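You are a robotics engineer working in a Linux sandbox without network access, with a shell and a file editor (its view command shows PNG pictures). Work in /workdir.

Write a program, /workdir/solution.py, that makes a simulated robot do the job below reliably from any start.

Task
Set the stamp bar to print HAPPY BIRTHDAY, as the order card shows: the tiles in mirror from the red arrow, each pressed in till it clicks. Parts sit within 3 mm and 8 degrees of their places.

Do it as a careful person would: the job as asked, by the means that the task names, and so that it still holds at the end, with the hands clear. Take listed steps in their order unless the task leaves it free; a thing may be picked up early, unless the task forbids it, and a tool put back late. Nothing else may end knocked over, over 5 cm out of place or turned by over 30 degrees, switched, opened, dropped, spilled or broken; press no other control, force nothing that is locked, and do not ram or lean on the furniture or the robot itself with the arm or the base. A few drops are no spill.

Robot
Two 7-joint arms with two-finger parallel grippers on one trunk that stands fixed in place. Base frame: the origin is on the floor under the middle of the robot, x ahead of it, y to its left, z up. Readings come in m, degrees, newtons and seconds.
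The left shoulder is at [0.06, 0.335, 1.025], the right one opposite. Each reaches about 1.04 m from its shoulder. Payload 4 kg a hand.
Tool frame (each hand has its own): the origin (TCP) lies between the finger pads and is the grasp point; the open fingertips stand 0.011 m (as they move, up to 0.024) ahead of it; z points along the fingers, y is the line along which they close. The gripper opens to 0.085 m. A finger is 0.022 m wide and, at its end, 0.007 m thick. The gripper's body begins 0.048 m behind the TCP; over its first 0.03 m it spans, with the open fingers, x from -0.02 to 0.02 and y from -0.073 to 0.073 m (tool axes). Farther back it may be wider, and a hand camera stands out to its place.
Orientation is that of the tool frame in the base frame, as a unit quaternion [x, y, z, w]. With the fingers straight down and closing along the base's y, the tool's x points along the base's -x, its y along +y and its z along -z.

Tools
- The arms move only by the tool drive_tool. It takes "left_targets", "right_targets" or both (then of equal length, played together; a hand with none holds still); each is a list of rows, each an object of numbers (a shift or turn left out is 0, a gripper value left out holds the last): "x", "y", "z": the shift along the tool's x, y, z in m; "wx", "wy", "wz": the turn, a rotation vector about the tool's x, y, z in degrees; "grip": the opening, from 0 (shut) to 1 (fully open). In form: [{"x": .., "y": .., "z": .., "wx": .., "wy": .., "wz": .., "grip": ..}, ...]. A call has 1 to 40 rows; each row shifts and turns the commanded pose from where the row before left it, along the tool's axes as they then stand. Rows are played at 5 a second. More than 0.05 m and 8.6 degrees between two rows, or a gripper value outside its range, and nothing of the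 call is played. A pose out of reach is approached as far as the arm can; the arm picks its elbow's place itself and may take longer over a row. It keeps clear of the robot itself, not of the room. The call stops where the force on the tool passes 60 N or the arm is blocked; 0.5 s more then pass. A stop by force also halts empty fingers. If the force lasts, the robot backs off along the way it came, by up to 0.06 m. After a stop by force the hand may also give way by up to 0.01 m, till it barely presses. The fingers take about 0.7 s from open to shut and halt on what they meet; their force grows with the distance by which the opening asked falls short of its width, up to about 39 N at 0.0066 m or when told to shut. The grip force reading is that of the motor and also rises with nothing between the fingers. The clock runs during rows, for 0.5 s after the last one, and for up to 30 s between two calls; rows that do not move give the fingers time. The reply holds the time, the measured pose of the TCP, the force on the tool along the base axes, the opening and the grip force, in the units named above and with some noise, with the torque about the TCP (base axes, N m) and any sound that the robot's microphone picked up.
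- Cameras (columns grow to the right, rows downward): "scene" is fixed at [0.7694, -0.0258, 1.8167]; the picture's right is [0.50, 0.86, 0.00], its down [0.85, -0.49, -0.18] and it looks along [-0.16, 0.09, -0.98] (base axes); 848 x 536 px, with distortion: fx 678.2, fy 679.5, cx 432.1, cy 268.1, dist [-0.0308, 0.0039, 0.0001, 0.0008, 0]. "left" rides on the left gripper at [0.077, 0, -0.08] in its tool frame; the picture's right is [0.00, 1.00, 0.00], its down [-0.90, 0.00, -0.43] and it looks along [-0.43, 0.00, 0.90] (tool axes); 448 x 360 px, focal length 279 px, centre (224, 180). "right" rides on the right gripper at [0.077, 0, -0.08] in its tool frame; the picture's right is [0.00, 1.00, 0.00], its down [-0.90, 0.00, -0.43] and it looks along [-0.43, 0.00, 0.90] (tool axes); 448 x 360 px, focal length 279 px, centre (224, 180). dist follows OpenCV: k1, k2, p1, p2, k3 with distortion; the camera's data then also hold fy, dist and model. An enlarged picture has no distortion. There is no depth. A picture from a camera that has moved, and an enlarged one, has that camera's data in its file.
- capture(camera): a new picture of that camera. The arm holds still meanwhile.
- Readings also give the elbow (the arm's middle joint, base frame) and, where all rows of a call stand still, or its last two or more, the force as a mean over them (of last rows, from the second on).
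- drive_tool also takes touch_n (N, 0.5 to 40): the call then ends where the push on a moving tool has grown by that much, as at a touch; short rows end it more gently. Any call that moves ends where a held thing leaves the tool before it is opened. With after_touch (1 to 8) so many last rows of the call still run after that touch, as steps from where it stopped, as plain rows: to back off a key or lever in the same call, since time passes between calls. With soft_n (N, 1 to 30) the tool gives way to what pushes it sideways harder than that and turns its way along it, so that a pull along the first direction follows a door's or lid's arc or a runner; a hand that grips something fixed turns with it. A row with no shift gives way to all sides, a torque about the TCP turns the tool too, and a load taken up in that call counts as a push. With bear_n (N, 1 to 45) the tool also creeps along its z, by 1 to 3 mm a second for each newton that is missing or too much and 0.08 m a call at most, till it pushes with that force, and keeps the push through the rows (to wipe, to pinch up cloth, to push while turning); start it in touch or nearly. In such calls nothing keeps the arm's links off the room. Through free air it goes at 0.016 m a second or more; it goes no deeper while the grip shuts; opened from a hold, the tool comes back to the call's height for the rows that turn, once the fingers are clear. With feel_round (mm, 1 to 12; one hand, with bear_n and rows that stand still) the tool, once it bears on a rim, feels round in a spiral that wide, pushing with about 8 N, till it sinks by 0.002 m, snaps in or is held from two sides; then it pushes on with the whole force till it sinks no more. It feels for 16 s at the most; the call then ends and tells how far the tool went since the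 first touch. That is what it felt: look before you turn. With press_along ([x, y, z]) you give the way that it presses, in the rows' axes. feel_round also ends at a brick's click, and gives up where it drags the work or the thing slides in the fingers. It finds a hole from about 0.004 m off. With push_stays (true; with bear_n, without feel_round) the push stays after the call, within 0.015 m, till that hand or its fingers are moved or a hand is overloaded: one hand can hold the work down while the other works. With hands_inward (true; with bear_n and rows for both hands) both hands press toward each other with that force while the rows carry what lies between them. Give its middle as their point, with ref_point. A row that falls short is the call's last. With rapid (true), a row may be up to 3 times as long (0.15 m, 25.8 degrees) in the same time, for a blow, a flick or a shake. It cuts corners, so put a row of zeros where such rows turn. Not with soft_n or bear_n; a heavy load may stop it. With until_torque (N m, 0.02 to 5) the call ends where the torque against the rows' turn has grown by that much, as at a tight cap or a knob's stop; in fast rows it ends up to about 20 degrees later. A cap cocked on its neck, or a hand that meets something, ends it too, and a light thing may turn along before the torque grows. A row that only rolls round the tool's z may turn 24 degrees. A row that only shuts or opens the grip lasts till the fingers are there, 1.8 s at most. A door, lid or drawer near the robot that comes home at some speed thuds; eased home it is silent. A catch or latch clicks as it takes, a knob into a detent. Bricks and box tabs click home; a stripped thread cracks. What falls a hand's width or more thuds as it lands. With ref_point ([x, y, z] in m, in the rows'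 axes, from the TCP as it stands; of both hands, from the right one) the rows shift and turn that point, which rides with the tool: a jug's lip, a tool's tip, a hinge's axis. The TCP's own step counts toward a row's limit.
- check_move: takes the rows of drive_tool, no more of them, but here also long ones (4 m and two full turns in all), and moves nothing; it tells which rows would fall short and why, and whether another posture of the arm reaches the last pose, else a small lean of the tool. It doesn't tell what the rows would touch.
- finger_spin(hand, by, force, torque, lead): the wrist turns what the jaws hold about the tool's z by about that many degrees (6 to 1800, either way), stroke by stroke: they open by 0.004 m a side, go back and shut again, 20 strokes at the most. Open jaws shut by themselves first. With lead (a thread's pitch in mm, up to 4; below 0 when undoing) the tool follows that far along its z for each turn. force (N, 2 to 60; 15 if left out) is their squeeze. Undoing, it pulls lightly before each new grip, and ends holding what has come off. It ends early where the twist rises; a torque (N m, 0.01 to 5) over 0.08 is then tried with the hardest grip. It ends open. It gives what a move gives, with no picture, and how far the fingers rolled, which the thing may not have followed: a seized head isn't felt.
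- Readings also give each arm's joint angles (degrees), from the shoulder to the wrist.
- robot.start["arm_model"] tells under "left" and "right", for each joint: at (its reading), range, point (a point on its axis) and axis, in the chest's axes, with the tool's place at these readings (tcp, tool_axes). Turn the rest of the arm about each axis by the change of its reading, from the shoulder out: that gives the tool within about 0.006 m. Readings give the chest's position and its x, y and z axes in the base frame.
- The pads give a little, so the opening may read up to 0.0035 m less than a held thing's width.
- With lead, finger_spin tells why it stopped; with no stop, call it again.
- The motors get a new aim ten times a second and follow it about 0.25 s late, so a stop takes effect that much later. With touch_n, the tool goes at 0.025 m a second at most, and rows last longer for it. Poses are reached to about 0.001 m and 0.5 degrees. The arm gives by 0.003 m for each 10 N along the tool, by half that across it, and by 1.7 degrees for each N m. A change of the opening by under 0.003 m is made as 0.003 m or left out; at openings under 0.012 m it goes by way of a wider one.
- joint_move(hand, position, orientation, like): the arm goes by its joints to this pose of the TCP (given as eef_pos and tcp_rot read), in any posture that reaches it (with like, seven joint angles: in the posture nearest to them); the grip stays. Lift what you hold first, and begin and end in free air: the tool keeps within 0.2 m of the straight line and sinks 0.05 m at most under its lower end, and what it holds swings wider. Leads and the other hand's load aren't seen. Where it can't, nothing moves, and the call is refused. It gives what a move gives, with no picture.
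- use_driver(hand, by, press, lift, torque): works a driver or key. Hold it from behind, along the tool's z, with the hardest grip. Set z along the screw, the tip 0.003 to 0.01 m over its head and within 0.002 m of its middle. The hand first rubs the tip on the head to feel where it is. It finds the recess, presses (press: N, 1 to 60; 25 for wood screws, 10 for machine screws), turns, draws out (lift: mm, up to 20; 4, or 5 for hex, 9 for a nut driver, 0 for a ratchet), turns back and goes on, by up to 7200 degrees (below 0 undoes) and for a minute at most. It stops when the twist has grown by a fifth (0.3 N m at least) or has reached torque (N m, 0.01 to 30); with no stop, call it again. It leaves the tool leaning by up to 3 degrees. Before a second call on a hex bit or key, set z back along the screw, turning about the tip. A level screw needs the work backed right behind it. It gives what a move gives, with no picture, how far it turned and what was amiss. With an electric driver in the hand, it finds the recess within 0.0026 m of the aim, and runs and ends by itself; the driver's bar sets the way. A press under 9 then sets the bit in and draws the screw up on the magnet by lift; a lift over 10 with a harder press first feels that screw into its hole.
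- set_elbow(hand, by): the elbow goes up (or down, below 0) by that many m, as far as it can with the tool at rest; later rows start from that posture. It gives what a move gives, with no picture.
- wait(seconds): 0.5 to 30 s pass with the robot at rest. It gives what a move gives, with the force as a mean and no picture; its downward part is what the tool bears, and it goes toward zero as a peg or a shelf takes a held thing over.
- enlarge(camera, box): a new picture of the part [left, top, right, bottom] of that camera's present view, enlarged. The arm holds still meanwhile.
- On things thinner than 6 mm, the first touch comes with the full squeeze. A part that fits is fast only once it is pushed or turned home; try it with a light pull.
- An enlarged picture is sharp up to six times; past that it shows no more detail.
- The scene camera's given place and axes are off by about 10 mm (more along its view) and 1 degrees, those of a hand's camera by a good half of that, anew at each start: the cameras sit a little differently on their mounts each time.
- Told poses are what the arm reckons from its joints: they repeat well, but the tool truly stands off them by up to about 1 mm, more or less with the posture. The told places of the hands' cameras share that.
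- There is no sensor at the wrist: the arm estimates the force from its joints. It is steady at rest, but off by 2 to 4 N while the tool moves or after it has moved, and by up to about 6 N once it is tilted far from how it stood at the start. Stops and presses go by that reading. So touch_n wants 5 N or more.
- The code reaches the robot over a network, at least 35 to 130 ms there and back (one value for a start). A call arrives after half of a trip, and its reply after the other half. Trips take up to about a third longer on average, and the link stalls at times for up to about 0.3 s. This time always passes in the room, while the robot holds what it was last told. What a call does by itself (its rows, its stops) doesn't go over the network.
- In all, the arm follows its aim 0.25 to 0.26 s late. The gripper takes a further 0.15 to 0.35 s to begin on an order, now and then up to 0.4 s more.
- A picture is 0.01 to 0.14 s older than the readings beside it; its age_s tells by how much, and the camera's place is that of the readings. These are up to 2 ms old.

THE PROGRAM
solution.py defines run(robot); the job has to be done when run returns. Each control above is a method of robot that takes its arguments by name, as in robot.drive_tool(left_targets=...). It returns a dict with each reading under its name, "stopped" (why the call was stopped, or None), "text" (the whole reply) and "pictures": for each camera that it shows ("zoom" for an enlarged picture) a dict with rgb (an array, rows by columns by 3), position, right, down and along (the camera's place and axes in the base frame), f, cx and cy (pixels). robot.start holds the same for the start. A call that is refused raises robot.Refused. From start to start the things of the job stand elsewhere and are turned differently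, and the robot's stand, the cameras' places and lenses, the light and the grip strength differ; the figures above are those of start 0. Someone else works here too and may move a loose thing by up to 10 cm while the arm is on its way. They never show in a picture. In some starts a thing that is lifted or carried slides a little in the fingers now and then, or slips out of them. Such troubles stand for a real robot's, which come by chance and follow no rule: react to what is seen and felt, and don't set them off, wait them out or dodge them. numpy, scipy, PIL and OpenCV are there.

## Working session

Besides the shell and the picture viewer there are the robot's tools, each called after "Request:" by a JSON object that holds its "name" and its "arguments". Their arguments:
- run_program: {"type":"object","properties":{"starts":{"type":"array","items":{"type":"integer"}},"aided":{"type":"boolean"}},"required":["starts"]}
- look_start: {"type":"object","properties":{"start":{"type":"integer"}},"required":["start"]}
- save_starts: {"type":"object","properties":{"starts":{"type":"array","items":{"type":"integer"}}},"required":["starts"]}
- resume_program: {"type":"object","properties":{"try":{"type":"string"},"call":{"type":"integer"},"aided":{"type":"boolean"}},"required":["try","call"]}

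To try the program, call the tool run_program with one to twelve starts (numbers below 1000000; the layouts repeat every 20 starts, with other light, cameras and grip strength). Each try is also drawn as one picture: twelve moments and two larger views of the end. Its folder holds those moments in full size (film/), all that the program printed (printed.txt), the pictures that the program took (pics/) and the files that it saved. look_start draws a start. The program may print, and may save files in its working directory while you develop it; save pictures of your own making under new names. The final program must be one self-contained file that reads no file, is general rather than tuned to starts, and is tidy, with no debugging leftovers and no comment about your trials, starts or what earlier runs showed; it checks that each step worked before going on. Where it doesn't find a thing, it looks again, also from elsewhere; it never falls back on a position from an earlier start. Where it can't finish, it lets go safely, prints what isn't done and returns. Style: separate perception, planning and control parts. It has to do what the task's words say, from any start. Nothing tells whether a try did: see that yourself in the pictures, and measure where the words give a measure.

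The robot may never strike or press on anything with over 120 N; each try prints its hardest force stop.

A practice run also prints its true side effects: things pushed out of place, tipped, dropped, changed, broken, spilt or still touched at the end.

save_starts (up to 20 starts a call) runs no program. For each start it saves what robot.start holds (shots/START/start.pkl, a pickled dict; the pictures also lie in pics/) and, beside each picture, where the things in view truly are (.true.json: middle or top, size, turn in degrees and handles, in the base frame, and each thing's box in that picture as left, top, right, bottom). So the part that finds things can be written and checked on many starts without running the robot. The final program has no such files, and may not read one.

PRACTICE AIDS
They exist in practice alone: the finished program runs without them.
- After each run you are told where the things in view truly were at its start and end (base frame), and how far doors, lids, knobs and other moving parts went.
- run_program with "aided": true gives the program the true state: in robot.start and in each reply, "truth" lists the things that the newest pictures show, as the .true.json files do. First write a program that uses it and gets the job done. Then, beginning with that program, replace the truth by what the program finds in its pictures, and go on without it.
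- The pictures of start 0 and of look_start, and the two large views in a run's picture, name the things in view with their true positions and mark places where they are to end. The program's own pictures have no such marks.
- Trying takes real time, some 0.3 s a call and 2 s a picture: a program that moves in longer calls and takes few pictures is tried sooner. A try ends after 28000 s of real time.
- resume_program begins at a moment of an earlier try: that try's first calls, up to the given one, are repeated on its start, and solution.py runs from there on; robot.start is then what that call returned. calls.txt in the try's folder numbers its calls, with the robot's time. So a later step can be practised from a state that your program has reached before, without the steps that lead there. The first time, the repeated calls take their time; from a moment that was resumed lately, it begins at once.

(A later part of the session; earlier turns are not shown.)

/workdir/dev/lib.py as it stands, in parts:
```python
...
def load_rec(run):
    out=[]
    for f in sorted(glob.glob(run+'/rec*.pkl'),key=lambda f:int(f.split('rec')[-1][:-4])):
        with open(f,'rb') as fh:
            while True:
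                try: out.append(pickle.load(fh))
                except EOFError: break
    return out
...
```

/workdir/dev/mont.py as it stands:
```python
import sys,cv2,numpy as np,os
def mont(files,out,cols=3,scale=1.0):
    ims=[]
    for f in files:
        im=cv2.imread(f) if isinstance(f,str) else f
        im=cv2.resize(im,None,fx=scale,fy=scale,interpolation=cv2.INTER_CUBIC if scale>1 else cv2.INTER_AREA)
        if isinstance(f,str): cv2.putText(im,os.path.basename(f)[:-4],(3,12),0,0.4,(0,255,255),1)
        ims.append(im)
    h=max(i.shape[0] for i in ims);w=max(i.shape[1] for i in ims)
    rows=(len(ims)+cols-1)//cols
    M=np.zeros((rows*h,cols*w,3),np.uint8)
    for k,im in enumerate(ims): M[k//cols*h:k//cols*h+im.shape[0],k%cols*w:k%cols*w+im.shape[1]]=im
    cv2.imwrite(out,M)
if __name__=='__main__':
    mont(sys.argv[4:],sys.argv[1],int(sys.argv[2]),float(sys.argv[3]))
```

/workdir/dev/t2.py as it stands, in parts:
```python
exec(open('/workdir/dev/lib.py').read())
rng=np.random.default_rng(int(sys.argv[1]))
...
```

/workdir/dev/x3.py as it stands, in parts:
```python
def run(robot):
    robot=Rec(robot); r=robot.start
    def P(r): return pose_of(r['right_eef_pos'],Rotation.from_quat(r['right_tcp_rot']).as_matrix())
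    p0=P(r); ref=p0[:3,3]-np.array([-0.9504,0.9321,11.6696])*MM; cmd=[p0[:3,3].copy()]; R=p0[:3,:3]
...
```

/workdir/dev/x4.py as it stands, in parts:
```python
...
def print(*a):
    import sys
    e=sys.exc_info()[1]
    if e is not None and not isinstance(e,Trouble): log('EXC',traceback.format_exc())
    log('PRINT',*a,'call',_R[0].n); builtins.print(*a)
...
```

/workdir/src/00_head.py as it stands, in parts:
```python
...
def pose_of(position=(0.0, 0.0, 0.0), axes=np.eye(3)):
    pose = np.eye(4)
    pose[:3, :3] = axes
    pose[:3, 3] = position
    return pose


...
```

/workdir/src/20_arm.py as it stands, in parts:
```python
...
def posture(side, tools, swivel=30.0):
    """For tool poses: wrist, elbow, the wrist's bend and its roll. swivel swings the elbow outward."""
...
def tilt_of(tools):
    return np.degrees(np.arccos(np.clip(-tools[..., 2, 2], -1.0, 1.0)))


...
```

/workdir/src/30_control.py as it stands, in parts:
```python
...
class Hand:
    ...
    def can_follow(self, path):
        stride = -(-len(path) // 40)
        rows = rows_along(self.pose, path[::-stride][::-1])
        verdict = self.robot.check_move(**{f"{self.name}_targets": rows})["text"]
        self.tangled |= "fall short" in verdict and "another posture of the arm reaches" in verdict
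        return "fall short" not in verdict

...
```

```bash
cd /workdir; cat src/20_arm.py
```

```text
# =============================================================================
# Planning: where an arm reaches and where it has room
# =============================================================================

SHOULDER = np.array([0.06, 0.335, 1.025])      # the left one
UPPER_ARM, FOREARM, WRIST_TO_TCP = 0.421, 0.314, 0.310
ROW_SHIFT, ROW_TURN = 0.046, 8.0
TRAVEL_ROOM = 0.020                            # kept on the way, beyond each part's own margin
FAR = 0.03                                     # more room than this is of no interest


def posture(side, tools, swivel=30.0):
    """For tool poses: wrist, elbow, the wrist's bend and its roll. swivel swings the elbow outward."""
    shoulder = SHOULDER * [1.0, side, 1.0]
    wrist = tools[..., :3, 3] - WRIST_TO_TCP * tools[..., :3, 2]
    span = np.linalg.norm(wrist - shoulder, axis=-1, keepdims=True)
    line = (wrist - shoulder) / span
    up = unit(Z - line * line[..., 2:])
    swing = np.cos(np.radians(swivel)) * up + np.sin(np.radians(swivel)) * side * np.cross(up, line)
    along = np.minimum((span ** 2 + UPPER_ARM ** 2 - FOREARM ** 2) / (2.0 * span), UPPER_ARM)
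    elbow = shoulder + along * line + np.sqrt(UPPER_ARM ** 2 - along ** 2) * swing
    x, y, z = np.einsum("...i,...ij->j...", unit(wrist - elbow), tools[..., :3, :3])
    return wrist, elbow, np.degrees(np.arccos(np.clip(z, -1.0, 1.0))), np.degrees(np.arctan2(-y, x))


def tilt_of(tools):
    return np.degrees(np.arccos(np.clip(-tools[..., 2, 2], -1.0, 1.0)))


def strain(side, tools, roll_limit=162.0):
    """A cost that grows as tool poses near the end of the arm's reach; infinite beyond it."""
    wrist, _, bend, roll = posture(side, tools)
    span = np.linalg.norm(wrist - SHOULDER * [1.0, side, 1.0], axis=-1)
    spare = np.stack([(0.728 - span) / 0.035, (span - 0.30) / 0.06, (113.0 - bend) / 8.0, (bend - 18.0) / 20.0,
                      (roll_limit - np.abs(roll)) / 20.0, (wrist[..., 0] - 0.17) / 0.06,
                      (0.45 + side * wrist[..., 1]) / 0.1, (64.0 - tilt_of(tools)) / 5.0])
    return np.where(spare.min(axis=0) > 0.0, 3.0 * (np.clip(1.0 - spare, 0.0, 1.0) ** 2).sum(axis=0), np.inf)


def bodies_of_hand(opening, held=None):
    """The hand's parts as (pose in the tool's frame, box, rounding, margin wanted); the fingers come first."""
    half = opening / 2.0 / MM
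    rows = []
    for way in (1.0, -1.0):
        rows += [([-8.5, way * (half + 2.5), -16], [8.5, way * (half + 4.5), 21], 2.5, 0),
                 ([-7.5, way * half, -20], [7.5, way * (half + 13), 16], 0, 0)]
    rows += [([-15, -half - 33, -50], [15, half + 33, -18], 0, 4),          # knuckles
             ([-20, -68, -95], [20, 68, -48], 0, 6),                        # palm
             ([30, -22, -125], [100, 22, -72], 0, 8),                       # camera
             ([-55, -16, -127], [-30, 16, -78], 0, 8),
             ([30, -47, -171], [76, 47, -137], 0, 8),
             ([0, 0, -290], [0, 0, -115], 42, 8),                           # wrist
             ([0, 0, -310], [0, 0, -310], 56, 8)]
    bodies = [(np.eye(4), np.sort([a, b], axis=0) * MM, rounding * MM, margin * MM) for a, b, rounding, margin in rows]
    return bodies + [(held, box, 0.0, -8 * MM) for box in (TILE_BODY, TILE_FOOT) if held is not None]


class Obstacles:
    """The table, and points on everything that stands on it."""

    def __init__(self, table, without=None, with_bar=True):
        known, rough = table.known_points(without, with_bar), table.cloud[table.cloud[:, 2] > table.z + 7 * MM]
        rough = rough[~without.touches(rough)] if without else rough
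        heights = rough[:, 2] - table.z
        rough[heights < 0.016, 2] = np.minimum(rough[heights < 0.016, 2], table.z + 0.012)
        doubt = np.select([heights < 0.016, heights < 0.045], [7 * MM, 4 * MM], 0.0)    # stereo swells low things
        self.points, self.doubt = np.vstack([known, rough]), np.append(np.zeros(len(known)), doubt)
        self.floor, self.tree = table.z, cKDTree(self.points)

    def gaps(self, poses, box, rounding):
        """Least distance to a rounded box at each of the poses, as far as that is of interest."""
        gaps = (poses[:, 2, :3] @ corners(box).T).min(axis=1) + poses[:, 2, 3] - self.floor
        middles = poses[:, :3, :3] @ box.mean(axis=0) + poses[:, :3, 3]
        radius = np.linalg.norm(box[1] - box[0]) / 2.0 + rounding + FAR + 0.01
        for k, near in enumerate(self.tree.query_ball_point(middles, radius)):
            if near:
                local = (self.points[near] - poses[k, :3, 3]) @ poses[k, :3, :3]
                gaps[k] = min(gaps[k], (box_distance(box, local) + self.doubt[near]).min())
        return gaps - rounding

    def room(self, side, tools, bodies):
        """Least room beyond its margin that any of the bodies or the forearm has, at each tool pose."""
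        tools = np.reshape(tools, (-1, 4, 4))
        rooms = [self.gaps(tools @ pose, box, rounding) - margin for pose, box, rounding, margin in bodies]
        for swivel in (10.0, 60.0):
            wrist, elbow, _, _ = posture(side, tools, swivel)
            forearm = wrist + np.linspace(0.1, 1.0, 8)[:, None, None] * (elbow - wrist)
            rooms.append(self.tree.query(forearm, distance_upper_bound=0.1)[0].min(axis=0) - 0.055)
        return np.minimum(np.min(rooms, axis=0), FAR)


def lean_and_yaw(tool):
    """Tool axes as a turn about the vertical, and a lean (a rotation vector) that follows it."""
    lean = unit(np.cross(-Z, tool[:3, 2])) * np.radians(tilt_of(tool))
    upright = rotation(-lean) @ tool[:3, :3]
    return lean, np.degrees(np.arctan2(-upright[1, 0], -upright[0, 0]))


def leg(start, goal, extra_turns=0, fineness=1.0):
    """Tool poses, a row or less apart, along the straight way to the goal."""
    (lean, yaw), (last_lean, last_yaw) = lean_and_yaw(start), lean_and_yaw(goal)
    turn = (last_yaw - yaw + 180.0) % 360.0 - 180.0 + 360.0 * extra_turns
    shift = goal[:3, 3] - start[:3, 3]
    swing = np.degrees(np.linalg.norm(last_lean - lean))
    sweep = np.sqrt(turn ** 2 + swing ** 2 + abs(turn) * swing * np.linalg.norm(last_lean + lean) / 2.0)
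    count = max(1, int(np.ceil(fineness * max(np.linalg.norm(shift) / ROW_SHIFT, sweep / ROW_TURN))))
    return [pose_of(start[:3, 3] + s * shift, rotation(lean + s * (last_lean - lean)) @ fingers_down(yaw + s * turn))
            for s in np.arange(1, count + 1) / count]


def backed(tool, distance):
    return shifted(tool, -distance * tool[:3, 2])


def via_points(start, goal, floor, wary, areas):
    """Ever more roundabout ways: each as the poses before its main leg and those after it.

    The first ways have their main leg, in which the hand turns, low over one of the areas.
    The wary lowest heights are left out for all but short moves.
    """
    def by_way_of(tool, z, area):
        raised = shifted(tool, max(z - tool[2, 3], 0.0) * Z)
        return [raised, pose_of([*np.clip(tool[:2, 3], *area), raised[2, 3]], tool[:3, :3])]

    distance, angle = gap_between(start, goal)
    heights = floor + np.array([0.0, 0.085, 0.11, 0.14, 0.18, 0.23, 0.28, 0.33])[min(wary, 6) * int(distance > 0.1):]
    preferred = itertools.product(areas if distance > 0.05 or angle > 30.0 else [], heights[:3])
    for area, z in [*preferred, *itertools.product([(-np.inf, np.inf)], heights)]:
        yield by_way_of(start, z, area), by_way_of(goal, z, area)[::-1]
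    chance = np.random.default_rng(0)
    for _ in range(150):
        ends = []
        for tool in (start, goal):
            near = backed(tool, chance.uniform(0.0, 0.1))
            place = near[:3, 3] + chance.uniform([-0.16, -0.12, 0.0], [0.04, 0.12, 0.14])
            ends.append([near, pose_of(place, fingers_down(lean_and_yaw(tool)[1]))][:chance.integers(3)])
        yield ends[0], ends[1][::-1]


def routes(side, start, roll, goal, obstacles, bodies, wary=0, areas=()):
    """Clear ways to the goal, each a list of tool poses a row apart; roll is the wrist's at the start."""
    def path(before, after, turns, fineness):
        stops = [start, *before, *after, goal]
        return [pose for k, (a, b) in enumerate(zip(stops, stops[1:])) if not np.allclose(a, b)
                for pose in leg(a, b, turns if k == len(before) else 0, fineness)] or [goal]

    def reachable(tools):
        rolls = np.unwrap([roll, *posture(side, tools)[3]], period=360.0)
        stuck = ~np.isfinite(strain(side, np.array([start, *tools]), np.inf))
        return (np.abs(rolls).max() < max(172.0, np.abs(rolls[:2]).max() + 4.0) and abs(rolls[-1]) < 180.0
                and not stuck[np.argmin(stuck):].any())

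    ends = obstacles.room(side, [start, goal], bodies)
    for before, after in via_points(start, goal, obstacles.floor, wary, areas):
        for turns in (0, -1, 1):
            if reachable(np.array(path(before, after, turns, 1.0))):
                tools = np.array(path(before, after, turns, 3.0))
                apart = np.linalg.norm(tools[:, None, :3, 3] - [start[:3, 3], goal[:3, 3]], axis=2)
                wanted = np.minimum((ends + 0.2 * apart).min(axis=1) - 1.5 * MM, TRAVEL_ROOM)
                if (obstacles.room(side, tools, bodies) >= wanted).all():
                    yield path(before, after, turns, 1.0)
                break
```

```bash
cd /workdir; cat src/41_setter.py
```

```text
# =============================================================================
# The job: setting the tiles
# =============================================================================

OVER_SLOT = 0.024                              # from here a tile's foot clears the tiles already set
THROUGH_MOUTH = 4.2 * MM                       # a tile that is lower than this over its seat has entered the slot
SUSPECT, PROUD = 0.6 * MM, 1.7 * MM            # one that is higher than these may not have clicked, or has not
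AIMS = np.array([0.0, -1.2, 1.2, 0.0, -2.4, 2.4]) * MM      # along the bar, for one try after another
TRIES_PER_SLOT, ROUNDS = 7, 5
PATIENCE = 5000.0                              # seconds after which no new try is begun


def name_of(slot):
    return f"slot {slot + 1} ({TEXT[slot]})"


class Setter:
    """Takes each tile to its slot and presses it home."""

    def __init__(self, robot):
        self.table = Table()
        self.arms = Arms(robot, self.table)
        self.scout = Scout(self.arms, self.table)
        self.tile = self.held = None           # the tile in the busy hand, and how it is held
        self.barred = []                       # (side, tool pose) where a hand has failed
        self.stops = {}                        # by slot, where its tile has been set down on the way
        self.lost_at = []                      # places where a tile went missing and has not turned up
        self.pops_seen_to = 0

    # ---- the whole line

    def set_line(self):
        self.scout.survey()
        for round_ in range(ROUNDS):
            for slot in range(len(TEXT)):
                self.fill(slot, looks=18 if round_ == 0 else 36)
            self.attempt("reading the line over", self.check_line)
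            self.table.phantoms.clear()
            if (not self.missing() and self.pops() == self.pops_seen_to) or self.out_of_time():
                return

    def missing(self):
        return [slot for slot in range(len(TEXT)) if slot not in self.table.filled]

    def pops(self):
        return sum(hand.pops for hand in self.arms.hands)

    def out_of_time(self):
        return max(hand.clock for hand in self.arms.hands) > PATIENCE

    def fill(self, slot, looks):
        """Works on one slot until it is filled or there is nothing more to try; looks limits a search."""
        for _ in range(TRIES_PER_SLOT):
            if (slot in self.table.filled or self.out_of_time()
                    or self.attempt(name_of(slot), self.advance, slot, looks) is False):
                return

    def attempt(self, name, step, *arguments):
        """The result of a step; if it fails, None, once things are in order again."""
        try:
            return step(*arguments)
        except Exception as trouble:
            print(f"{name}: {trouble}")
            if step != self.recover:
                self.attempt("putting things in order", self.recover, getattr(trouble, "place", None))
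        return None

    def check_line(self):
        """Reads the set line over. A tile that stands high is pressed again; all are, if one was heard to come loose."""
        loosened, self.pops_seen_to = self.pops() > self.pops_seen_to, self.pops()
        for slot, height in sorted(self.scout.proofread().items()):
            if height is None:
                self.table.doubt(slot)
            elif loosened or height > SUSPECT:
                self.attempt(f"pressing {name_of(slot)} again", self.press_home, slot)
            self.fill(slot, looks=18)

    def advance(self, slot, looks):
        """Brings a tile for the slot one step on; False if there is none to go for."""
        table, letter = self.table, TEXT[slot]
        if self.held is not None:
            raise Trouble("a tile is still in hand")
        if not np.isfinite(self.planner(None, slot).setting_cost()):
            return self.make_room(slot)

        def candidates():
            return [tile for tile in table.tiles if tile.letter == letter] or table.doubtful_tiles()

        if not candidates() and not self.scout.search(candidates, self.lost_at[::-1], looks + 4 * len(self.lost_at)):
            return False
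        tiles = candidates()
        plans = ((plan, tile) for tile in tiles if (plan := self.plan(tile, slot)))
        plan, tile = min(plans if tiles[0].letter == letter else itertools.islice(plans, 1), default=(None, None),
                         key=lambda entry: entry[0].cost - 100.0 * table.sits_in(entry[1], slot))
        if plan is None:
            return False
        with self.barring(plan.side, tile.pose @ plan.grasp.tool):
            tile = self.scout.examine(self.arms.use(plan.side), tile, plan.grasp)
        if table.sits_in(tile, slot):
            table.adopt(tile, slot)
            self.press_home(slot)
        elif tile.letter in (letter, None) and (plan := self.plan(tile, slot, stay=1.5)):
            with self.barring(plan.side, tile.pose @ plan.grasp.tool):
                self.pick_up(self.arms.use(plan.side), tile, plan.grasp)
            self.deliver(self.arms.busy, plan.goal, slot if tile.letter else None)
        return True

    def plan(self, tile, slot, stay=0.4):
        """stay is what it is worth to go on with the hand that is busy."""
        planner = self.planner(tile, slot if tile.letter == TEXT[slot] else None)
        return planner.plan({hand.side: (hand.pose, stay * (hand is not self.arms.busy)) for hand in self.arms.hands})

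    def planner(self, tile, slot):
        return Planner(self.table, tile, slot, self.barred, self.stops.get(slot, [])[-4:])

    @contextlib.contextmanager
    def barring(self, side, tool):
        """If the step fails, later plans keep away from that pose."""
        try:
            yield
        except Trouble:
            self.barred.append((side, tool))
            raise

    def make_room(self, slot):
        """Moves the bar away from whatever keeps the hands from the slot; False if it cannot be moved."""
        table, move = self.table, bar_move(self.table, slot)
        if move is None:
            return False
        side, grasp, shift = move
        hand = self.arms.use(side)
        self.scout.find_bar_again(hand)
        tool = table.bar @ grasp.tool
        self.arms.travel(hand, backed(tool, READY), grasp.opening, then=[tool])
        self.close_on(hand, tool, grasp, None)
        hand.follow([shifted(tool, 4 * MM * Z), *leg(hand.pose, shifted(tool, shift + 4 * MM * Z))], touch_n=15.0)
        hand.feel_toward(shifted(hand.pose, -8 * MM * Z), 6.0)
        table.bar = shifted(table.bar, (hand.pose - tool)[:3, 3] * [1.0, 1.0, 0.0])
        hand.let_go(grasp.opening)
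        self.scout.find_bar_again(hand)
        return True

    # ---- taking a tile

    def pick_up(self, hand, tile, grasp):
        tool = tile.pose @ grasp.tool
        distance, angle = gap_between(hand.pose, backed(tool, READY))
        if distance > 0.02 or angle > 15.0:
            self.arms.travel(hand, backed(tool, READY), grasp.opening, then=[tool])
            view = hand.zoom_on(tile.middle, 0.085)
            seen = settle_tile([view], tile.pose, tile.letter, slack=(0.5 * MM,) * 3 + (0.01,) * 3)
            if seen is None or np.linalg.norm(seen.middle - tile.middle) > 4 * MM:
                self.table.forget(tile)
                raise Trouble("the tile is not where it was", tile.middle)
            tile.pose, tool = seen.pose, shifted(tool, seen.middle - tile.middle)
        hand.move(backed(tool, 0.6 * READY), opening=grasp.opening)
        self.table.forget(tile)
        self.close_on(hand, tool, grasp, tile.middle)
        tool = inverse(tile.pose) @ hand.pose
        self.tile, self.held = tile, replace(grasp, tool=centred(tool) if grasp.square else tool)
        hand.follow(list(approach(hand.pose)[3:]))
        self.check_hold(hand)

    def close_on(self, hand, tool, grasp, place):
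        """Feels its way in to the tool pose and grips; if that fails, the place is to be looked at again."""
        touched = hand.feel_toward(tool, 10.0)
        arrived = gap_between(hand.pose, tool)[0] < (3 * MM if touched else 5 * MM)
        if arrived:
            hand.grip(0.0)
        if not arrived or not grasp.holds_at(hand.opening):
            what = f"shut to {hand.opening / MM:.1f} mm" if arrived else "met something on their way down"
            hand.let_go(max(grasp.opening, hand.opening + 4 * MM * arrived))
            raise Trouble(f"the fingers {what}", place)

    def check_hold(self, hand):
        if hand.opening < TILE_BODY[1, 0]:
            raise Trouble("the tile has left the fingers")

    def look_in_hand(self, hand):
        """Corrects how the tile is held by a look at it; tells whether it has slid much."""
        self.check_hold(hand)
        if not self.held.square:
            return False
        view = hand.zoom_on(carry(hand.pose @ inverse(self.held.tool), TILE_MIDDLE), 0.06)
        seen = grasp_seen(view, hand.pose, self.held.tool, self.tile.letter)
        if seen is None:
            return False
        distance, angle = gap_between(inverse(seen), inverse(self.held.tool))
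        self.held = replace(self.held, tool=seen)
        return distance > 1.5 * MM or angle > 5.0

    def look_at_slot(self, hand, slot, confirm):
        view = hand.zoom_on(carry(self.table.seat(slot), -SEATED_Z * Z) + 0.02 * hand.pose[:3, 0], 0.13)
        view.hide_tile(hand.pose @ inverse(self.held.tool))
        return self.scout.follow_bar(view, confirm)

    # ---- putting it in its place

    def deliver(self, hand, goal, slot):
        """Takes the held tile to the goal, or to the best one that is left if that will not do."""
        just_found = False
        for tries in range(8):
            if goal is None:
                plan = self.planner(self.tile, slot).plan_held(hand.side, self.held)
                if plan is None:
                    break
                goal = plan.goal
            if self.hover_over(hand, goal):
                if goal.slot is None:
                    if self.put_down(hand, goal):
                        self.stops.setdefault(slot, []).append(goal.pose[:3, 3])
                        return
                elif not self.look_at_slot(hand, goal.slot, confirm=not just_found):
                    self.scout.find_bar_again(hand, self.held)
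                    just_found = True
                elif self.seat(hand, goal, by_sight=tries < 3):
                    return
                else:
                    just_found = False
            goal = None
        raise Trouble("there is no place for the tile in hand")

    def hover_over(self, hand, goal):
        """Carries the tile to just over the goal; tells whether it got there, held as before."""
        tool = goal.place(self.table) @ self.held.tool
        try:
            self.arms.travel(hand, hovering(tool, goal.slot is not None), held=self.held, then=[tool])
        except Trouble:
            self.check_hold(hand)
            self.barred.append((hand.side, tool))
            return False
        return not self.look_in_hand(hand)

    def seat(self, hand, goal, by_sight):
        """Works the tile into its slot, presses it and lets go.

        Between two set tiles the pads would lever those loose, so there the pressing is left for later.
        Returns False if the tile has slid in the fingers first or, going by sight, if the slot is not seen below it.
        """
        table, slot, heard = self.table, goal.slot, hand.clicks
        hemmed_in = {slot - 1, slot + 1} <= table.filled
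        for aim in AIMS:
            hand.move(shifted(goal.place(table) @ self.held.tool, OVER_SLOT * Z))
            if self.look_in_hand(hand) or (not self.look_at_slot(hand, slot, confirm=False) and by_sight):
                return False
            tool = shifted(goal.place(table) @ self.held.tool, aim * table.bar[:3, 0])
            hand.follow(wriggle(tool), touch_n=13.0)
            self.check_hold(hand)
            if hand.clicks == heard and hand.pose[2, 3] - tool[2, 3] < THROUGH_MOUTH and not hemmed_in:
                hand.press()
            if hand.clicks > heard or hand.pose[2, 3] - tool[2, 3] < (THROUGH_MOUTH if hemmed_in else 3.0 * MM):
                break
            hand.follow([shifted(hand.pose, 0.016 * Z)])
        else:
            self.barred.append((hand.side, tool))
            raise Trouble("the tile does not go into its slot")
        tile = self.release(hand)
        if hand.clicks > heard:
            table.filled.add(slot)
            self.scout.follow_bar(hand.zoom_on(tile.middle + 0.015 * hand.pose[:3, 0], 0.10))
        else:
            table.note_tile(tile)
        return True

    def put_down(self, hand, goal):
        """Lets go of the tile once it is felt to stand on the table; tells whether it did."""
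        tool = goal.pose @ self.held.tool
        hand.move(shifted(tool, OVER_SLOT * Z))
        touched = hand.feel_toward(shifted(tool, -8 * MM * Z), 6.0)
        self.check_hold(hand)
        if not touched or hand.pose[2, 3] - tool[2, 3] > 6 * MM:
            self.table.bad_spots.append(goal.pose[:3, 3])
            hand.follow([shifted(hand.pose, HOVER * Z)])
            return False
        self.table.note_tile(self.release(hand))
        return True

    def release(self, hand):
        """Lets go of the held tile and backs off; returns the tile as it was left."""
        tile = Tile(hand.pose @ inverse(self.held.tool), self.tile.letter, self.tile.quality, checked=True)
        opening, self.tile, self.held = self.held.opening, None, None
        hand.let_go(opening)
        return tile

    def press_home(self, slot):
        """Presses the tile in the slot with the shut fingers. One that is home already gives no click."""
        table, obstacles = self.table, Obstacles(self.table, with_bar=False)

        def cost(hand, tool):
            return (effort(hand.side, tool) + gap_between(tool, hand.pose)[1] / 300.0 + 3.0 * (hand is not self.arms.busy)
                    + crowding(hand.side, [tool], 0.0, obstacles))

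        tools = [table.seat(slot) @ pose_of((FINGERTIP + 5 * MM) * Z, fingers_down(yaw)) for yaw in range(0, 360, 90)]
        hand, tool = min(itertools.product(self.arms.hands, tools), key=lambda choice: cost(*choice))
        try:
            self.arms.travel(self.arms.use(hand.side), backed(tool, 0.015), opening=0.0, then=[tool])
            hand.feel_toward(backed(tool, -6 * MM), 6.0)
            clicked = hand.press()
            hand.move(backed(tool, 0.02), opening=0.0)
            hand.grip(0.04)
            view = hand.zoom_on(table.seat(slot)[:3, 3], 0.11)
            height = height_in_slot(view, table.seat(slot), TEXT[slot]) if self.scout.follow_bar(view) else None
            if not clicked and height is not None and height > PROUD:
                raise Trouble("the tile does not click")
        except Trouble:
            table.doubt(slot)
            raise

    # ---- when something has gone wrong

    def recover(self, place):
        """Leaves the hand empty and finds out how things lie now."""
        hand = self.arms.busy
        if self.held is not None:
            place = self.empty_hand(hand)
        if place is not None:
            count = len(self.table.tiles)
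            if not self.scout.search(lambda: len(self.table.tiles) > count, [place], 2):
                self.lost_at.append(place)

    def empty_hand(self, hand):
        """Sets the held tile down; returns where to look for it if it may not be where it was meant to go."""
        if hand.opening > TILE_BODY[1, 0]:
            try:
                return self.deliver(hand, None, None)
            except Trouble as trouble:
                print(f"setting the tile aside: {trouble}")
        if hand.opening > TILE_BODY[1, 0]:
            hand.feel_toward(shifted(hand.pose, (self.table.z + 0.02 - hand.pose[2, 3]) * Z), 6.0)
        return self.release(hand).middle

    def stand_clear(self):
        if self.held is not None:
            self.empty_hand(self.arms.busy)
        self.arms.rest()


def run(robot):
    setter = Setter(robot)
    for step in (setter.set_line, setter.stand_clear):
        try:
            step()
        except Exception as trouble:
            print(f"Gave up: {trouble}")
    missing = ", ".join(map(name_of, setter.missing()))
    print(f"Not done: {missing}" if missing else "The bar is set: every tile has been pressed home.")
```

```bash
cd /workdir; ls runs/023_start46; cat dev/lib.py; cat dev/x4.py; grep -n "finds no way" runs/023_start46/log.txt | head -20
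```

```text
calls.txt
film
film.png
log.txt
pics
printed.txt
rec0.pkl
rec1.pkl
rec2.pkl
rec3.pkl
rec4.pkl
rec5.pkl
rec6.pkl
solution.py
state.pkl
state244.pkl
state542.pkl
state550.pkl
state553.pkl
state554.pkl
state823.pkl
import glob,sys,pickle,time,os
sys.path.insert(0,'/workdir/dev')
from mont import mont
for f in sorted(glob.glob('/workdir/src/*.py')): exec(compile(open(f).read(),f,'exec'))
np.set_printoptions(precision=4,suppress=True,linewidth=170)
def load_survey(path):
    d=pickle.load(open(path,'rb')); cams={h:Camera() for h in HANDS}; V=[]
    for w in d['views']:
        w['rgb']=cv2.imdecode(w['png'],1); v=View(w,cams[w['hand']]); v.tag=w['tag']; v.hand=w['hand']; v.truth=w.get('truth'); V.append(v)
    for h in HANDS: cams[h].learn_cast([v for v in V if v.hand==h and v.tag=='ref'])
    return d,cams,V
def draw(view,items,scale=1):
    im=cv2.resize(np.ascontiguousarray(view.rgb[...,::-1]),None,fx=scale,fy=scale)
    for model,pose,txt in items:
        e=model(carry(inverse(pose),view.eye)).moved(pose)
        for p,k in zip((view.project(e.points)+.5)*scale-.5,e.kind):
            if abs(p).max()<5000: cv2.circle(im,tuple(np.round(p*16).astype(int)),10,[(0,255,0),(0,255,255),(255,100,0)][k],-1,cv2.LINE_AA,4)
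        if txt: cv2.putText(im,txt,tuple(int(x) for x in np.clip(view.project(pose[:3,3])*scale+[-50,-60],14,[300*scale,350*scale])),0,.6,(255,255,0),2)
    return im
def yaw_of(p): return np.degrees(np.arctan2(p[1,0],p[0,0]))
def load_rec(run):
    out=[]
    for f in sorted(glob.glob(run+'/rec*.pkl'),key=lambda f:int(f.split('rec')[-1][:-4])):
        with open(f,'rb') as fh:
            while True:
                try: out.append(pickle.load(fh))
                except EOFError: break
    return out
def decoded(r):
    r=dict(r); r['pictures']={k:{**v,'rgb':cv2.imdecode(v['rgb'],1)} for k,v in r['pictures'].items()}; return r
class Done(BaseException): pass
class Replay:
    class Refused(Exception): pass
    def __init__(s,run,stop=10**9): s.rec=load_rec(run); s.start=decoded(s.rec[0][2]); s.n=0; s.stop=stop
    def __getattr__(s,name):
        def call(**kw):
            if s.n+1>=min(len(s.rec),s.stop+1): raise Done('end')
            if s.rec[s.n+1][0]!=name: raise Done(f'diverged at {s.n+1}: {name} vs {s.rec[s.n+1][0]}')
            s.n+=1; return decoded(s.rec[s.n][2])
        return call
def views_of(run,cams=None):
    """{call number: View}; fresh cameras unless given"""
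    cams=cams or {h:Camera() for h in HANDS}; V={}
    for n,(name,kw,r) in enumerate(load_rec(run)):
        if name=='enlarge':
            v=View(decoded(r)['pictures']['zoom'],cams[kw['camera']]); v.hand=kw['camera']; v.n=n; v.truth=r.get('truth'); v.wide=v.f<300; V[n]=v
    return cams,V
def map_of(T,lo=(.44,-.42),hi=(.88,.58),px=1700,zmax=.03,marks=()):
    im=np.zeros((int((hi[0]-lo[0])*px),int((hi[1]-lo[1])*px),3),np.uint8)
    uv=lambda p:(int((hi[1]-p[1])*px),int((hi[0]-p[0])*px))
    P=T.cloud[T.cloud[:,2]>T.z+.004]; P=P[np.argsort(P[:,2])]
    col=cv2.applyColorMap(np.clip((P[:,2]-T.z)/zmax*255,0,255).astype(np.uint8)[:,None],cv2.COLORMAP_JET)[:,0]
    for p,c in zip(P,col): cv2.circle(im,uv(p),1,tuple(int(x) for x in c),-1)
    for t in T.tiles+T.set_tiles():
        cv2.polylines(im,[cv2.convexHull(np.array([uv(p) for p in carry(t.pose,TILE_CORNERS)]))],True,(255,255,255),1); cv2.putText(im,t.letter or '?',tuple(np.array(uv(t.middle))+[-5,5]),0,.5,(255,255,255),1)
    cv2.polylines(im,[cv2.convexHull(np.array([uv(p) for p in carry(T.bar,corners(BAR_BOX))]))],True,(255,255,255),1)
    for m in marks: cv2.circle(im,uv(m),6,(255,0,255),1)
    return im
def inhand_cases():
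    for f in sorted(glob.glob('/workdir/dev/inhand_*.pkl')):
        for d in pickle.load(open(f,'rb')):
            d['view']=View({**d['pic'],'rgb':cv2.imdecode(d['pic']['rgb'],1)},Camera(d['mount'],d['cast'])); d['view'].blockers=d['blockers']; d['tag']=d['run'][-6:]+f":{d['n']}"; yield d
def gtxt(tool):
    p=inverse(tool); return f'{(p[:3,3]*1000).round(1)} p{np.degrees(np.arctan2(p[0,2],-p[2,2])):.1f}'
def table_of(path):
    d=pickle.load(open(path,'rb')); T=Table(); T.bar,T.z,T.cloud,T.filled=d['bar'],d['z'],d['cloud'],set(d['filled'])
    s=pickle.load(open(os.path.dirname(path)+'/state.pkl','rb')); T.ground=[Tile(p,l,q).middle[:2] for p,l,q in s['tiles'] if Tile(p,l,q).sure]
    for p,l,q in d['tiles']: T.note_tile(Tile(p,l,q))
    return T
def lying(T,xy,axes):
    pose=pose_of([0,0,0],axes); pose=shifted(pose,np.append(xy-carry(pose,TILE_MIDDLE)[:2],T.z-lowest_point(pose))); return pose
def ptxt(p,t,T): return p and f'side {p.side:.0f} cost {p.cost:.1f} {"slot" if p.goal.slot is not None else p.goal.pose[:2,3].round(2)} {gtxt(p.grasp.tool) if p.grasp.square else "ROUGH"} tilt {tilt_of(t.pose@p.grasp.tool):.0f}/{tilt_of(p.goal.place(T)@p.grasp.tool):.0f} goalcost {p.goal.cost:.1f}'
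# ---- dev tracing
def _yaw(p): return round(float(np.degrees(np.arctan2(p[1,0],p[0,0]))))
def _t(t): return f'{t.letter}:{t.quality:.2f}{t.middle.round(3)}y{_yaw(t.pose)}t{t.tilt:.0f}' if t else None
def _g(g):
    p=inverse(g.tool); return f'{(p[:3,3]*1000).round(1)} p{np.degrees(np.arctan2(p[0,2],-p[2,2])):.0f} w{g.width*1000:.0f}'
def _wrap(cls,name,before=None,after=None):
    f=getattr(cls,name) if cls else globals()[name]
    def g(*a,**k):
        if before: before(*a,**k)
        c=time.process_time(); r=f(*a,**k)
        if after: after(r,time.process_time()-c,*a,**k)
        return r
    setattr(cls,name,g) if cls else globals().__setitem__(name,g)
_R=[None]; _t0=time.time()
def _dump(s,name):
    T=s.table; pickle.dump(dict(bar=T.bar,z=T.z,cloud=T.cloud,filled=set(T.filled),tiles=[(x.pose,x.letter,x.quality) for x in T.tiles],cams=[(h.camera.mount,h.camera.cast) for h in s.arms.hands],n=_R[0].n),open(name,'wb'))
def _surveyed(r,c,s):
    _dump(s,'state.pkl'); log('SURVEY call',_R[0].n,'real',round(time.time()-_t0),'cpu',round(c),'bar',s.table.bar[:3,3],_yaw(s.table.bar),len(s.table.tiles),' '.join(map(_t,s.table.tiles)))
    for h in s.arms.hands: log(' lens',((h.lens[:3,3]-LENS_PLACE)*1000).round(1),'mount',(h.camera.mount[:3,3]*1000).round(1),np.degrees(rotation_vector(h.camera.mount[:3,:3])).round(2),h.camera.cast)
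_wrap(Scout,'survey',after=_surveyed)
_wrap(Scout,'look_round_bar',after=lambda r,c,s,h:log(' looked round',h.name,len(r),_R[0].n))
_wrap(Scout,'calibrate',after=lambda r,c,s,h,*v:log(' calibrated',h.name,s.table.bar[:3,3],np.degrees(s.table.bar[:2,2]).round(2)))
_wrap(Setter,'advance',before=lambda s,slot,looks:log('ADVANCE',slot,TEXT[slot],'call',_R[0].n))
_wrap(Setter,'plan',after=lambda p,c,s,t,slot,**k:log(' plan',_t(t),p and f'side {p.side:.0f} cost {p.cost:.1f} {"slot" if p.goal.slot is not None else "PARK "+str(p.goal.pose[:2,3].round(3))} {_g(p.grasp) if p.grasp.square else "ROUGH"} tilt {tilt_of(t.pose@p.grasp.tool):.0f}/{tilt_of(p.goal.place(s.table)@p.grasp.tool):.0f}',f'cpu {c:.1f}'))
_wrap(Scout,'examine',after=lambda r,c,*a:log(' examined',_t(r),'call',_R[0].n))
_wrap(Setter,'pick_up',after=lambda r,c,s,h,*a:log(' picked',_g(s.held),h.opening))
_wrap(None,'grasp_seen',after=lambda r,c,*a:log('  in hand',_R[0].n,'NOT SEEN' if r is None else _g(Grasp(r,0))))
_B=[None]
_wrap(Scout,'follow_bar',before=lambda s,*a,**k:_B.__setitem__(0,s.table.bar),after=lambda r,c,s,*a,**k:log('  bar',_R[0].n,((inverse(_B[0])@s.table.bar)[:3,3]*1000).round(1) if r else 'NOT SEEN'))
_S=[None]
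def _height(h): 
    s=_S[0]
    return s.held and min(((inverse(s.table.seat(k))@h.pose@inverse(s.held.tool))[:3,3]*1000 for k in range(14)),key=np.linalg.norm).round(1)
_wrap(Hand,'follow',after=lambda r,c,h,path,*a,**k:k.get('touch_n',0)>=13 and log('  wriggle' if k['touch_n']==13 else '  press',_R[0].n,_height(h),'clicks',h.clicks))
_wrap(Setter,'put_down',after=lambda r,c,s,h,g:log(' put down',_t(s.table.tiles[-1]) if r else 'NOT DONE'))
_wrap(Hand,'untangle',after=lambda r,c,h:log(' UNTANGLE',_R[0].n))
_wrap(Setter,'press_home',before=lambda *a:log(' PRESS HOME'))
_wrap(Scout,'find_bar_again',before=lambda *a:log(' FIND BAR AGAIN'))
_wrap(Scout,'look_over',after=lambda r,c,s,place,yaws,*a:log(' looked over',np.round(place,3),yaws,'call',_R[0].n,''.join(t.letter or '?' for t in s.table.tiles)))
_wrap(Scout,'proofread',after=lambda r,c,s:log('PROOF',_R[0].n,{k:v if v is None else round(float(v)*1000,1) for k,v in r.items()}))
_wrap(Setter,'__init__',after=lambda r,c,s,robot:_S.__setitem__(0,s))
_wrap(Setter,'recover',before=lambda s,place:_dump(s,f'state{_R[0].n}.pkl'))
def print(*a):
    import sys
    e=sys.exc_info()[1]
    if e is not None and not isinstance(e,Trouble): log('EXC',traceback.format_exc())
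    log('PRINT',*a,'call',_R[0].n); builtins.print(*a)
_run=run
def run(robot):
    _R[0]=Rec(robot)
    try: _run(_R[0])
    except _Late: log('PRINT TOO LONG'); builtins.print('dev: too long')
    except Exception: log(traceback.format_exc()); raise
    finally: log('END real',round(time.time()-_t0),'cpu',round(time.process_time()))
_wrap(None,'bar_move',after=lambda r,c,T,slot:log(' MOVE BAR',T.bar[:3,3],_yaw(T.bar),r and (r[0],r[1].tool[:3,3],r[2]),f'cpu {c:.0f}'))
_wrap(Setter,'make_room',after=lambda r,c,s,slot:log(' MOVED BAR',r,s.table.bar[:3,3],_yaw(s.table.bar),'call',_R[0].n))
182:[1016] PRINT slot 11 (H): the right hand finds no way call 542
185:[1016] PRINT slot 11 (H): the right hand finds no way call 542
188:[1016] PRINT slot 11 (H): the right hand finds no way call 542
191:[1016] PRINT slot 11 (H): the right hand finds no way call 542
194:[1016] PRINT slot 11 (H): the right hand finds no way call 542
197:[1016] PRINT slot 11 (H): the right hand finds no way call 542
208:[1016] PRINT slot 12 (D): the right hand finds no way call 550
211:[1016] PRINT slot 12 (D): the right hand finds no way call 550
214:[1016] PRINT slot 12 (D): the right hand finds no way call 550
220:[1016] PRINT slot 12 (D): the right hand finds no way call 553
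224:[1016] PRINT slot 12 (D): the right hand finds no way call 554
227:[1016] PRINT slot 12 (D): the right hand finds no way call 554
230:[1016] PRINT slot 12 (D): the right hand finds no way call 554
233:[1016] PRINT slot 13 (A): the right hand finds no way call 554
441:[1321] PRINT slot 12 (D): the right hand finds no way call 823
```

```bash
cd /workdir; sed -n 170,245p runs/023_start46/log.txt | cut -c1-200; cat > dev/t.py <<'E'
exec(open('/workdir/dev/lib.py').read())
rec=load_rec('runs/023_start46')
for n in range(536,560):
    name,kw,r=rec[n]
    if name=='check_move': print(n,name,r['text'][:260].replace('\n',' '))
    elif 'right_eef_pos' in r:
        p=pose_of(r['right_eef_pos'],Rotation.from_quat(r['right_tcp_rot']).as_matrix())
        print(n,name,np.round(p[:3,3],3),round(float(tilt_of(p))),r['right_joint angles'],np.round(posture(-1,p)[2:],0),r.get('right_grip_width'))
E
python dev/t.py
```

```text
[955]  plan H:1.15[0.627 0.161 0.774]y46t1 side -1 cost 24.3 PARK [ 0.608 -0.288] [ 6.6  0.  20.7] p50 w27 tilt 51/50 cpu 11.7
[973]   # 525 right hand would fall short: row 24, 25, 26, 27 (row 24: joint 5, 7 at its end (1 is at the shoulder); short by 0.003 m and 7.0 degrees; another posture of the arm reaches the last pose)
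[973]   # 526 right hand would fall short: row 25, 26 (row 25: joint 5, 7 at its end (1 is at the shoulder); short by 0.031 m and 11.0 degrees; another posture of the arm reaches the last pose)
[973]   # 527 right hand would fall short: row 25, 26, 27, 28 (row 25: joint 5, 7 at its end (1 is at the shoulder); short by 0.005 m and 15.0 degrees; another posture of the arm reaches the last pose
[990]  examined H:1.15[0.628 0.16  0.772]y46t0 call 531
[990]  plan H:1.15[0.628 0.16  0.772]y46t0 side -1 cost 25.2 PARK [ 0.608 -0.288] [ 6.6  0.  20.7] p50 w27 tilt 50/50 cpu 11.4
[1006]  picked [ 6.3  0.  20.6] p50 w27 0.0269
[1011]   in hand 538 [ 6.7  0.2 20.9] p50 w0
[1014]   # 540 6.0 ['stopped in row 1 (right hand) touch']
[1016]  put down H:1.15[ 0.608 -0.288  0.772]y30t0
[1016] ADVANCE 10 H call 542
[1016]  plan H:1.15[ 0.608 -0.288  0.772]y30t0 side -1 cost 2.4 slot [-2.5  0.  16.5] p0 w27 tilt 0/0 cpu 0.3
[1016] PRINT slot 11 (H): the right hand finds no way call 542
[1016] ADVANCE 10 H call 542
[1016]  plan H:1.15[ 0.608 -0.288  0.772]y30t0 side -1 cost 5.2 slot [ 2.   0.  15.4] p-20 w27 tilt 20/20 cpu 0.2
[1016] PRINT slot 11 (H): the right hand finds no way call 542
[1016] ADVANCE 10 H call 542
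[1016]  plan H:1.15[ 0.608 -0.288  0.772]y30t0 side -1 cost 6.4 slot [-2.   0.  15.4] p20 w27 tilt 20/20 cpu 0.1
[1016] PRINT slot 11 (H): the right hand finds no way call 542
[1016] ADVANCE 10 H call 542
[1016]  plan H:1.15[ 0.608 -0.288  0.772]y30t0 side -1 cost 14.4 slot [-2.5  0.  16.5] p0 w27 tilt 0/0 cpu 0.9
[1016] PRINT slot 11 (H): the right hand finds no way call 542
[1016] ADVANCE 10 H call 542
[1016]  plan H:1.15[ 0.608 -0.288  0.772]y30t0 side -1 cost 15.2 PARK [ 0.62  -0.144] [ 0.   0.  14.5] p0 w20 tilt 0/0 cpu 1.1
[1016] PRINT slot 11 (H): the right hand finds no way call 542
[1016] ADVANCE 10 H call 542
[1016]  plan H:1.15[ 0.608 -0.288  0.772]y30t0 side -1 cost 15.8 PARK [ 0.62  -0.144] [ 0.   0.  14.5] p0 w20 tilt 0/0 cpu 1.0
[1016] PRINT slot 11 (H): the right hand finds no way call 542
[1016] ADVANCE 11 D call 542
[1016]  plan D:1.10[0.445 0.003 0.773]y113t0 side -1 cost 0.1 slot [ 0.   0.  14.5] p0 w27 tilt 0/0 cpu 0.1
[1016]   # 543 right hand would fall short: row 5, 6, 7, 8, 9, 10, 11, 12, 13, 14, 15, 16 (row 5: joint 5, 7 at its end (1 is at the shoulder); short by 0.016 m and 4.0 degrees; another posture of the
[1016]   # 544 right hand would fall short: row 4, 5, 6, 7, 8, 9, 10, 11, 12, 13, 14, 15, 17 (row 4: joint 5, 7 at its end (1 is at the shoulder); short by 0.028 m and 6.0 degrees; another posture of 
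[1016]   # 545 right hand would fall short: row 4, 5, 6, 7, 8, 9, 10, 11, 12, 13, 14, 15 (row 4: joint 5, 7 at its end (1 is at the shoulder); short by 0.017 m and 4.0 degrees; another posture of the 
[1016]   # 546 right hand would fall short: row 4, 5, 6, 7, 8, 9, 10, 11, 12, 13, 14, 15 (row 4: joint 5, 7 at its end (1 is at the shoulder); short by 0.033 m and 7.0 degrees; another posture of the 
[1016]   # 547 right hand would fall short: row 4, 5, 6, 7, 8, 9, 10, 11, 12, 13, 14, 15 (row 4: joint 5, 7 at its end (1 is at the shoulder); short by 0.027 m and 6.0 degrees; another posture of the 
[1016]   # 548 right hand would fall short: row 4, 5, 6, 7, 8, 9, 10, 11, 12, 13, 14, 15 (row 4: joint 5, 7 at its end (1 is at the shoulder); short by 0.016 m and 4.0 degrees; another posture of the 
[1016]   # 549 right hand would fall short: row 4, 5, 6, 7, 8, 9, 10, 11, 12, 13, 14, 15, 16, 17, 18 (row 4: joint 5, 7 at its end (1 is at the shoulder); short by 0.015 m and 4.0 degrees; another pos
[1016]   # 550 right hand would fall short: row 4, 5, 6, 7, 8, 9, 10, 11, 12, 13, 14, 15 (row 4: joint 5, 7 at its end (1 is at the shoulder); short by 0.016 m and 4.0 degrees; another posture of the 
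[1016] PRINT slot 12 (D): the right hand finds no way call 550
[1016] ADVANCE 11 D call 550
[1016]  plan D:1.10[0.445 0.003 0.773]y113t0 side 1 cost 0.5 slot [ 0.   0.  14.5] p0 w27 tilt 0/0 cpu 0.1
[1016] PRINT slot 12 (D): the right hand finds no way call 550
[1016] ADVANCE 11 D call 550
[1016]  plan D:1.10[0.445 0.003 0.773]y113t0 side -1 cost 1.3 slot [ 0.   0.  14.5] p0 w27 tilt 0/0 cpu 0.2
[1016] PRINT slot 12 (D): the right hand finds no way call 550
[1016] ADVANCE 11 D call 550
[1016]  plan D:1.10[0.445 0.003 0.773]y113t0 side -1 cost 3.7 slot [ 2.2  0.  16.9] p20 w27 tilt 20/20 cpu 0.3
[1016]   # 551 right hand would fall short: row 6, 7, 8, 9, 10, 11, 12, 13, 14, 15, 16, 17, 18 (row 6: joint 5, 7 at its end (1 is at the shoulder); short by 0.022 m and 5.0 degrees; another posture o
[1016]   # 552 right hand would fall short: row 4, 5, 6, 7, 8, 9, 10, 11, 12, 13, 14, 15 (row 4: joint 5, 7 at its end (1 is at the shoulder); short by 0.038 m and 7.0 degrees; another posture of the 
[1016]   # 553 right hand would fall short: row 4, 5, 6, 7, 8, 9, 10, 11, 12, 13, 14, 15 (row 4: joint 5, 7 at its end (1 is at the shoulder); short by 0.024 m and 5.0 degrees; another posture of the 
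[1016] PRINT slot 12 (D): the right hand finds no way call 553
[1016] ADVANCE 11 D call 553
[1016]  plan D:1.10[0.445 0.003 0.773]y113t0 side -1 cost 5.4 slot [ 0.1  0.  16. ] p-20 w27 tilt 20/20 cpu 0.4
[1016]   # 554 right hand would fall short: row 4, 5, 6, 7, 8, 9, 10, 11, 12, 13, 14, 15, 17 (row 4: joint 5, 7 at its end (1 is at the shoulder); short by 0.022 m and 5.0 degrees; another posture of 
[1016] PRINT slot 12 (D): the right hand finds no way call 554
[1016] ADVANCE 11 D call 554
[1016]  plan D:1.10[0.445 0.003 0.773]y113t0 side 1 cost 5.4 slot [ 2.2  0.  16.9] p20 w27 tilt 20/20 cpu 0.3
[1016] PRINT slot 12 (D): the right hand finds no way call 554
[1016] ADVANCE 11 D call 554
[1016]  plan D:1.10[0.445 0.003 0.773]y113t0 side 1 cost 5.6 slot [ 0.1  0.  16. ] p-20 w27 tilt 20/20 cpu 0.3
[1016] PRINT slot 12 (D): the right hand finds no way call 554
[1016] ADVANCE 12 A call 554
[1016]  plan A:1.17[0.385 0.164 0.77 ]y-10t1 side 1 cost 13.3 slot [ 1.1  0.  18.1] p30 w27 tilt 29/30 cpu 3.4
[1016] PRINT slot 13 (A): the right hand finds no way call 554
[1016] ADVANCE 12 A call 554
[1016]  plan A:1.17[0.385 0.164 0.77 ]y-10t1 side -1 cost 13.3 slot [ 1.1  0.  18.1] p30 w27 tilt 29/30 cpu 3.4
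[1071]   # 558 right hand would fall short: row 18, 19, 20, 21, 22, 23, 24, 25, 26, 27 (row 18: joint 6, 7 at its end (1 is at the shoulder); short by 0.004 m and 8.0 degrees; another posture of the a
[1071]   # 559 right hand would fall short: row 19, 20, 21, 22, 23, 24, 25, 26, 27 (row 19: joint 6, 7 at its end (1 is at the shoulder); short by 0.008 m and 16.0 degrees; another posture of the arm 
[1071]   # 560 right hand would fall short: row 20, 21, 22, 23, 24, 25, 26, 27, 28 (row 20: joint 7 at its end (1 is at the shoulder); short by 0.009 m and 14.0 degrees; another posture of the arm rea
[1071]   # 561 right hand would fall short: row 18, 19, 20, 21, 22, 23, 24, 25, 26, 27 (row 18: joint 6, 7 at its end (1 is at the shoulder); short by 0.003 m and 6.0 degrees; another posture of the a
[1071]   # 562 right hand would fall short: row 18, 19, 20, 21, 22, 23, 24, 25 (row 18: joint 6, 7 at its end (1 is at the shoulder); short by 0.004 m and 18.0 degrees; another posture of the arm reac
[1071]   # 563 right hand would fall short: row 19, 20, 21, 22, 23, 24, 25, 26, 27 (row 19: joint 6, 7 at its end (1 is at the shoulder); short by 0.003 m and 9.0 degrees; another posture of the arm r
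[1071]   # 564 right hand would fall short: row 17, 18, 19, 20, 21, 22, 23, 24, 25 (row 17: joint 6, 7 at its end (1 is at the shoulder); short by 0.002 m and 4.0 degrees; another posture of the arm r
[1071]   # 565 right hand would fall short: row 19, 20, 21, 22, 23, 24, 25, 26, 27 (row 19: joint 6, 7 at its end (1 is at the shoulder); short by 0.003 m and 12.0 degrees; another posture of the arm 
[1083]  UNTANGLE 568
[1090]  examined A:1.16[0.385 0.165 0.77 ]y-10t1 call 571
536 check_move every row is in reach
537 drive_tool [ 0.589 -0.298  0.825] 50 [-37.0, 47.7, -30.8, 127.3, -147.3, 28.3, -162.1] [ 26. 146.] 0.0269
539 drive_tool [ 0.59  -0.298  0.812] 50 [-35.8, 49.9, -28.9, 127.5, -147.9, 31.3, -160.2] [ 28. 145.] 0.0269
540 drive_tool [ 0.589 -0.298  0.788] 50 [-34.6, 53.5, -26.8, 127.2, -148.1, 34.3, -158.0] [ 31. 143.] 0.0269
541 drive_tool [ 0.589 -0.298  0.788] 50 [-34.7, 53.5, -26.8, 127.2, -148.1, 34.3, -158.0] [ 31. 143.] 0.0355
542 drive_tool [ 0.564 -0.313  0.813] 50 [-39.9, 49.4, -28.8, 131.1, -144.7, 32.9, -159.5] [ 29. 144.] 0.0355
543 check_move right hand would fall short: row 5, 6, 7, 8, 9, 10, 11, 12, 13, 14, 15, 16 (row 5: joint 5, 7 at its end (1 is at the shoulder); short by 0.016 m and 4.0 degrees; another posture of the arm reaches the last pose)
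544 check_move right hand would fall short: row 4, 5, 6, 7, 8, 9, 10, 11, 12, 13, 14, 15, 17 (row 4: joint 5, 7 at its end (1 is at the shoulder); short by 0.028 m and 6.0 degrees; another posture of the arm reaches the last pose)
545 check_move right hand would fall short: row 4, 5, 6, 7, 8, 9, 10, 11, 12, 13, 14, 15 (row 4: joint 5, 7 at its end (1 is at the shoulder); short by 0.017 m and 4.0 degrees; another posture of the arm reaches the last pose)
546 check_move right hand would fall short: row 4, 5, 6, 7, 8, 9, 10, 11, 12, 13, 14, 15 (row 4: joint 5, 7 at its end (1 is at the shoulder); short by 0.033 m and 7.0 degrees; another posture of the arm reaches the last pose)
547 check_move right hand would fall short: row 4, 5, 6, 7, 8, 9, 10, 11, 12, 13, 14, 15 (row 4: joint 5, 7 at its end (1 is at the shoulder); short by 0.027 m and 6.0 degrees; another posture of the arm reaches the last pose)
548 check_move right hand would fall short: row 4, 5, 6, 7, 8, 9, 10, 11, 12, 13, 14, 15 (row 4: joint 5, 7 at its end (1 is at the shoulder); short by 0.016 m and 4.0 degrees; another posture of the arm reaches the last pose)
549 check_move right hand would fall short: row 4, 5, 6, 7, 8, 9, 10, 11, 12, 13, 14, 15, 16, 17, 18 (row 4: joint 5, 7 at its end (1 is at the shoulder); short by 0.015 m and 4.0 degrees; another posture of the arm reaches the last pose)
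550 check_move right hand would fall short: row 4, 5, 6, 7, 8, 9, 10, 11, 12, 13, 14, 15 (row 4: joint 5, 7 at its end (1 is at the shoulder); short by 0.016 m and 4.0 degrees; another posture of the arm reaches the last pose)
551 check_move right hand would fall short: row 6, 7, 8, 9, 10, 11, 12, 13, 14, 15, 16, 17, 18 (row 6: joint 5, 7 at its end (1 is at the shoulder); short by 0.022 m and 5.0 degrees; another posture of the arm reaches the last pose)
552 check_move right hand would fall short: row 4, 5, 6, 7, 8, 9, 10, 11, 12, 13, 14, 15 (row 4: joint 5, 7 at its end (1 is at the shoulder); short by 0.038 m and 7.0 degrees; another posture of the arm reaches the last pose)
553 check_move right hand would fall short: row 4, 5, 6, 7, 8, 9, 10, 11, 12, 13, 14, 15 (row 4: joint 5, 7 at its end (1 is at the shoulder); short by 0.024 m and 5.0 degrees; another posture of the arm reaches the last pose)
554 check_move right hand would fall short: row 4, 5, 6, 7, 8, 9, 10, 11, 12, 13, 14, 15, 17 (row 4: joint 5, 7 at its end (1 is at the shoulder); short by 0.022 m and 5.0 degrees; another posture of the arm reaches the last pose)
555 check_move every row is in reach
556 drive_tool [0.448 0.097 0.842] 29 [20.2, 72.4, -58.3, 46.7, -151.8, -91.6, -66.8] [  89. -124.] 0.0355
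558 check_move right hand would fall short: row 18, 19, 20, 21, 22, 23, 24, 25, 26, 27 (row 18: joint 6, 7 at its end (1 is at the shoulder); short by 0.004 m and 8.0 degrees; another posture of the arm reaches the last pose)
559 check_move right hand would fall short: row 19, 20, 21, 22, 23, 24, 25, 26, 27 (row 19: joint 6, 7 at its end (1 is at the shoulder); short by 0.008 m and 16.0 degrees; another posture of the arm reaches the last pose)
```

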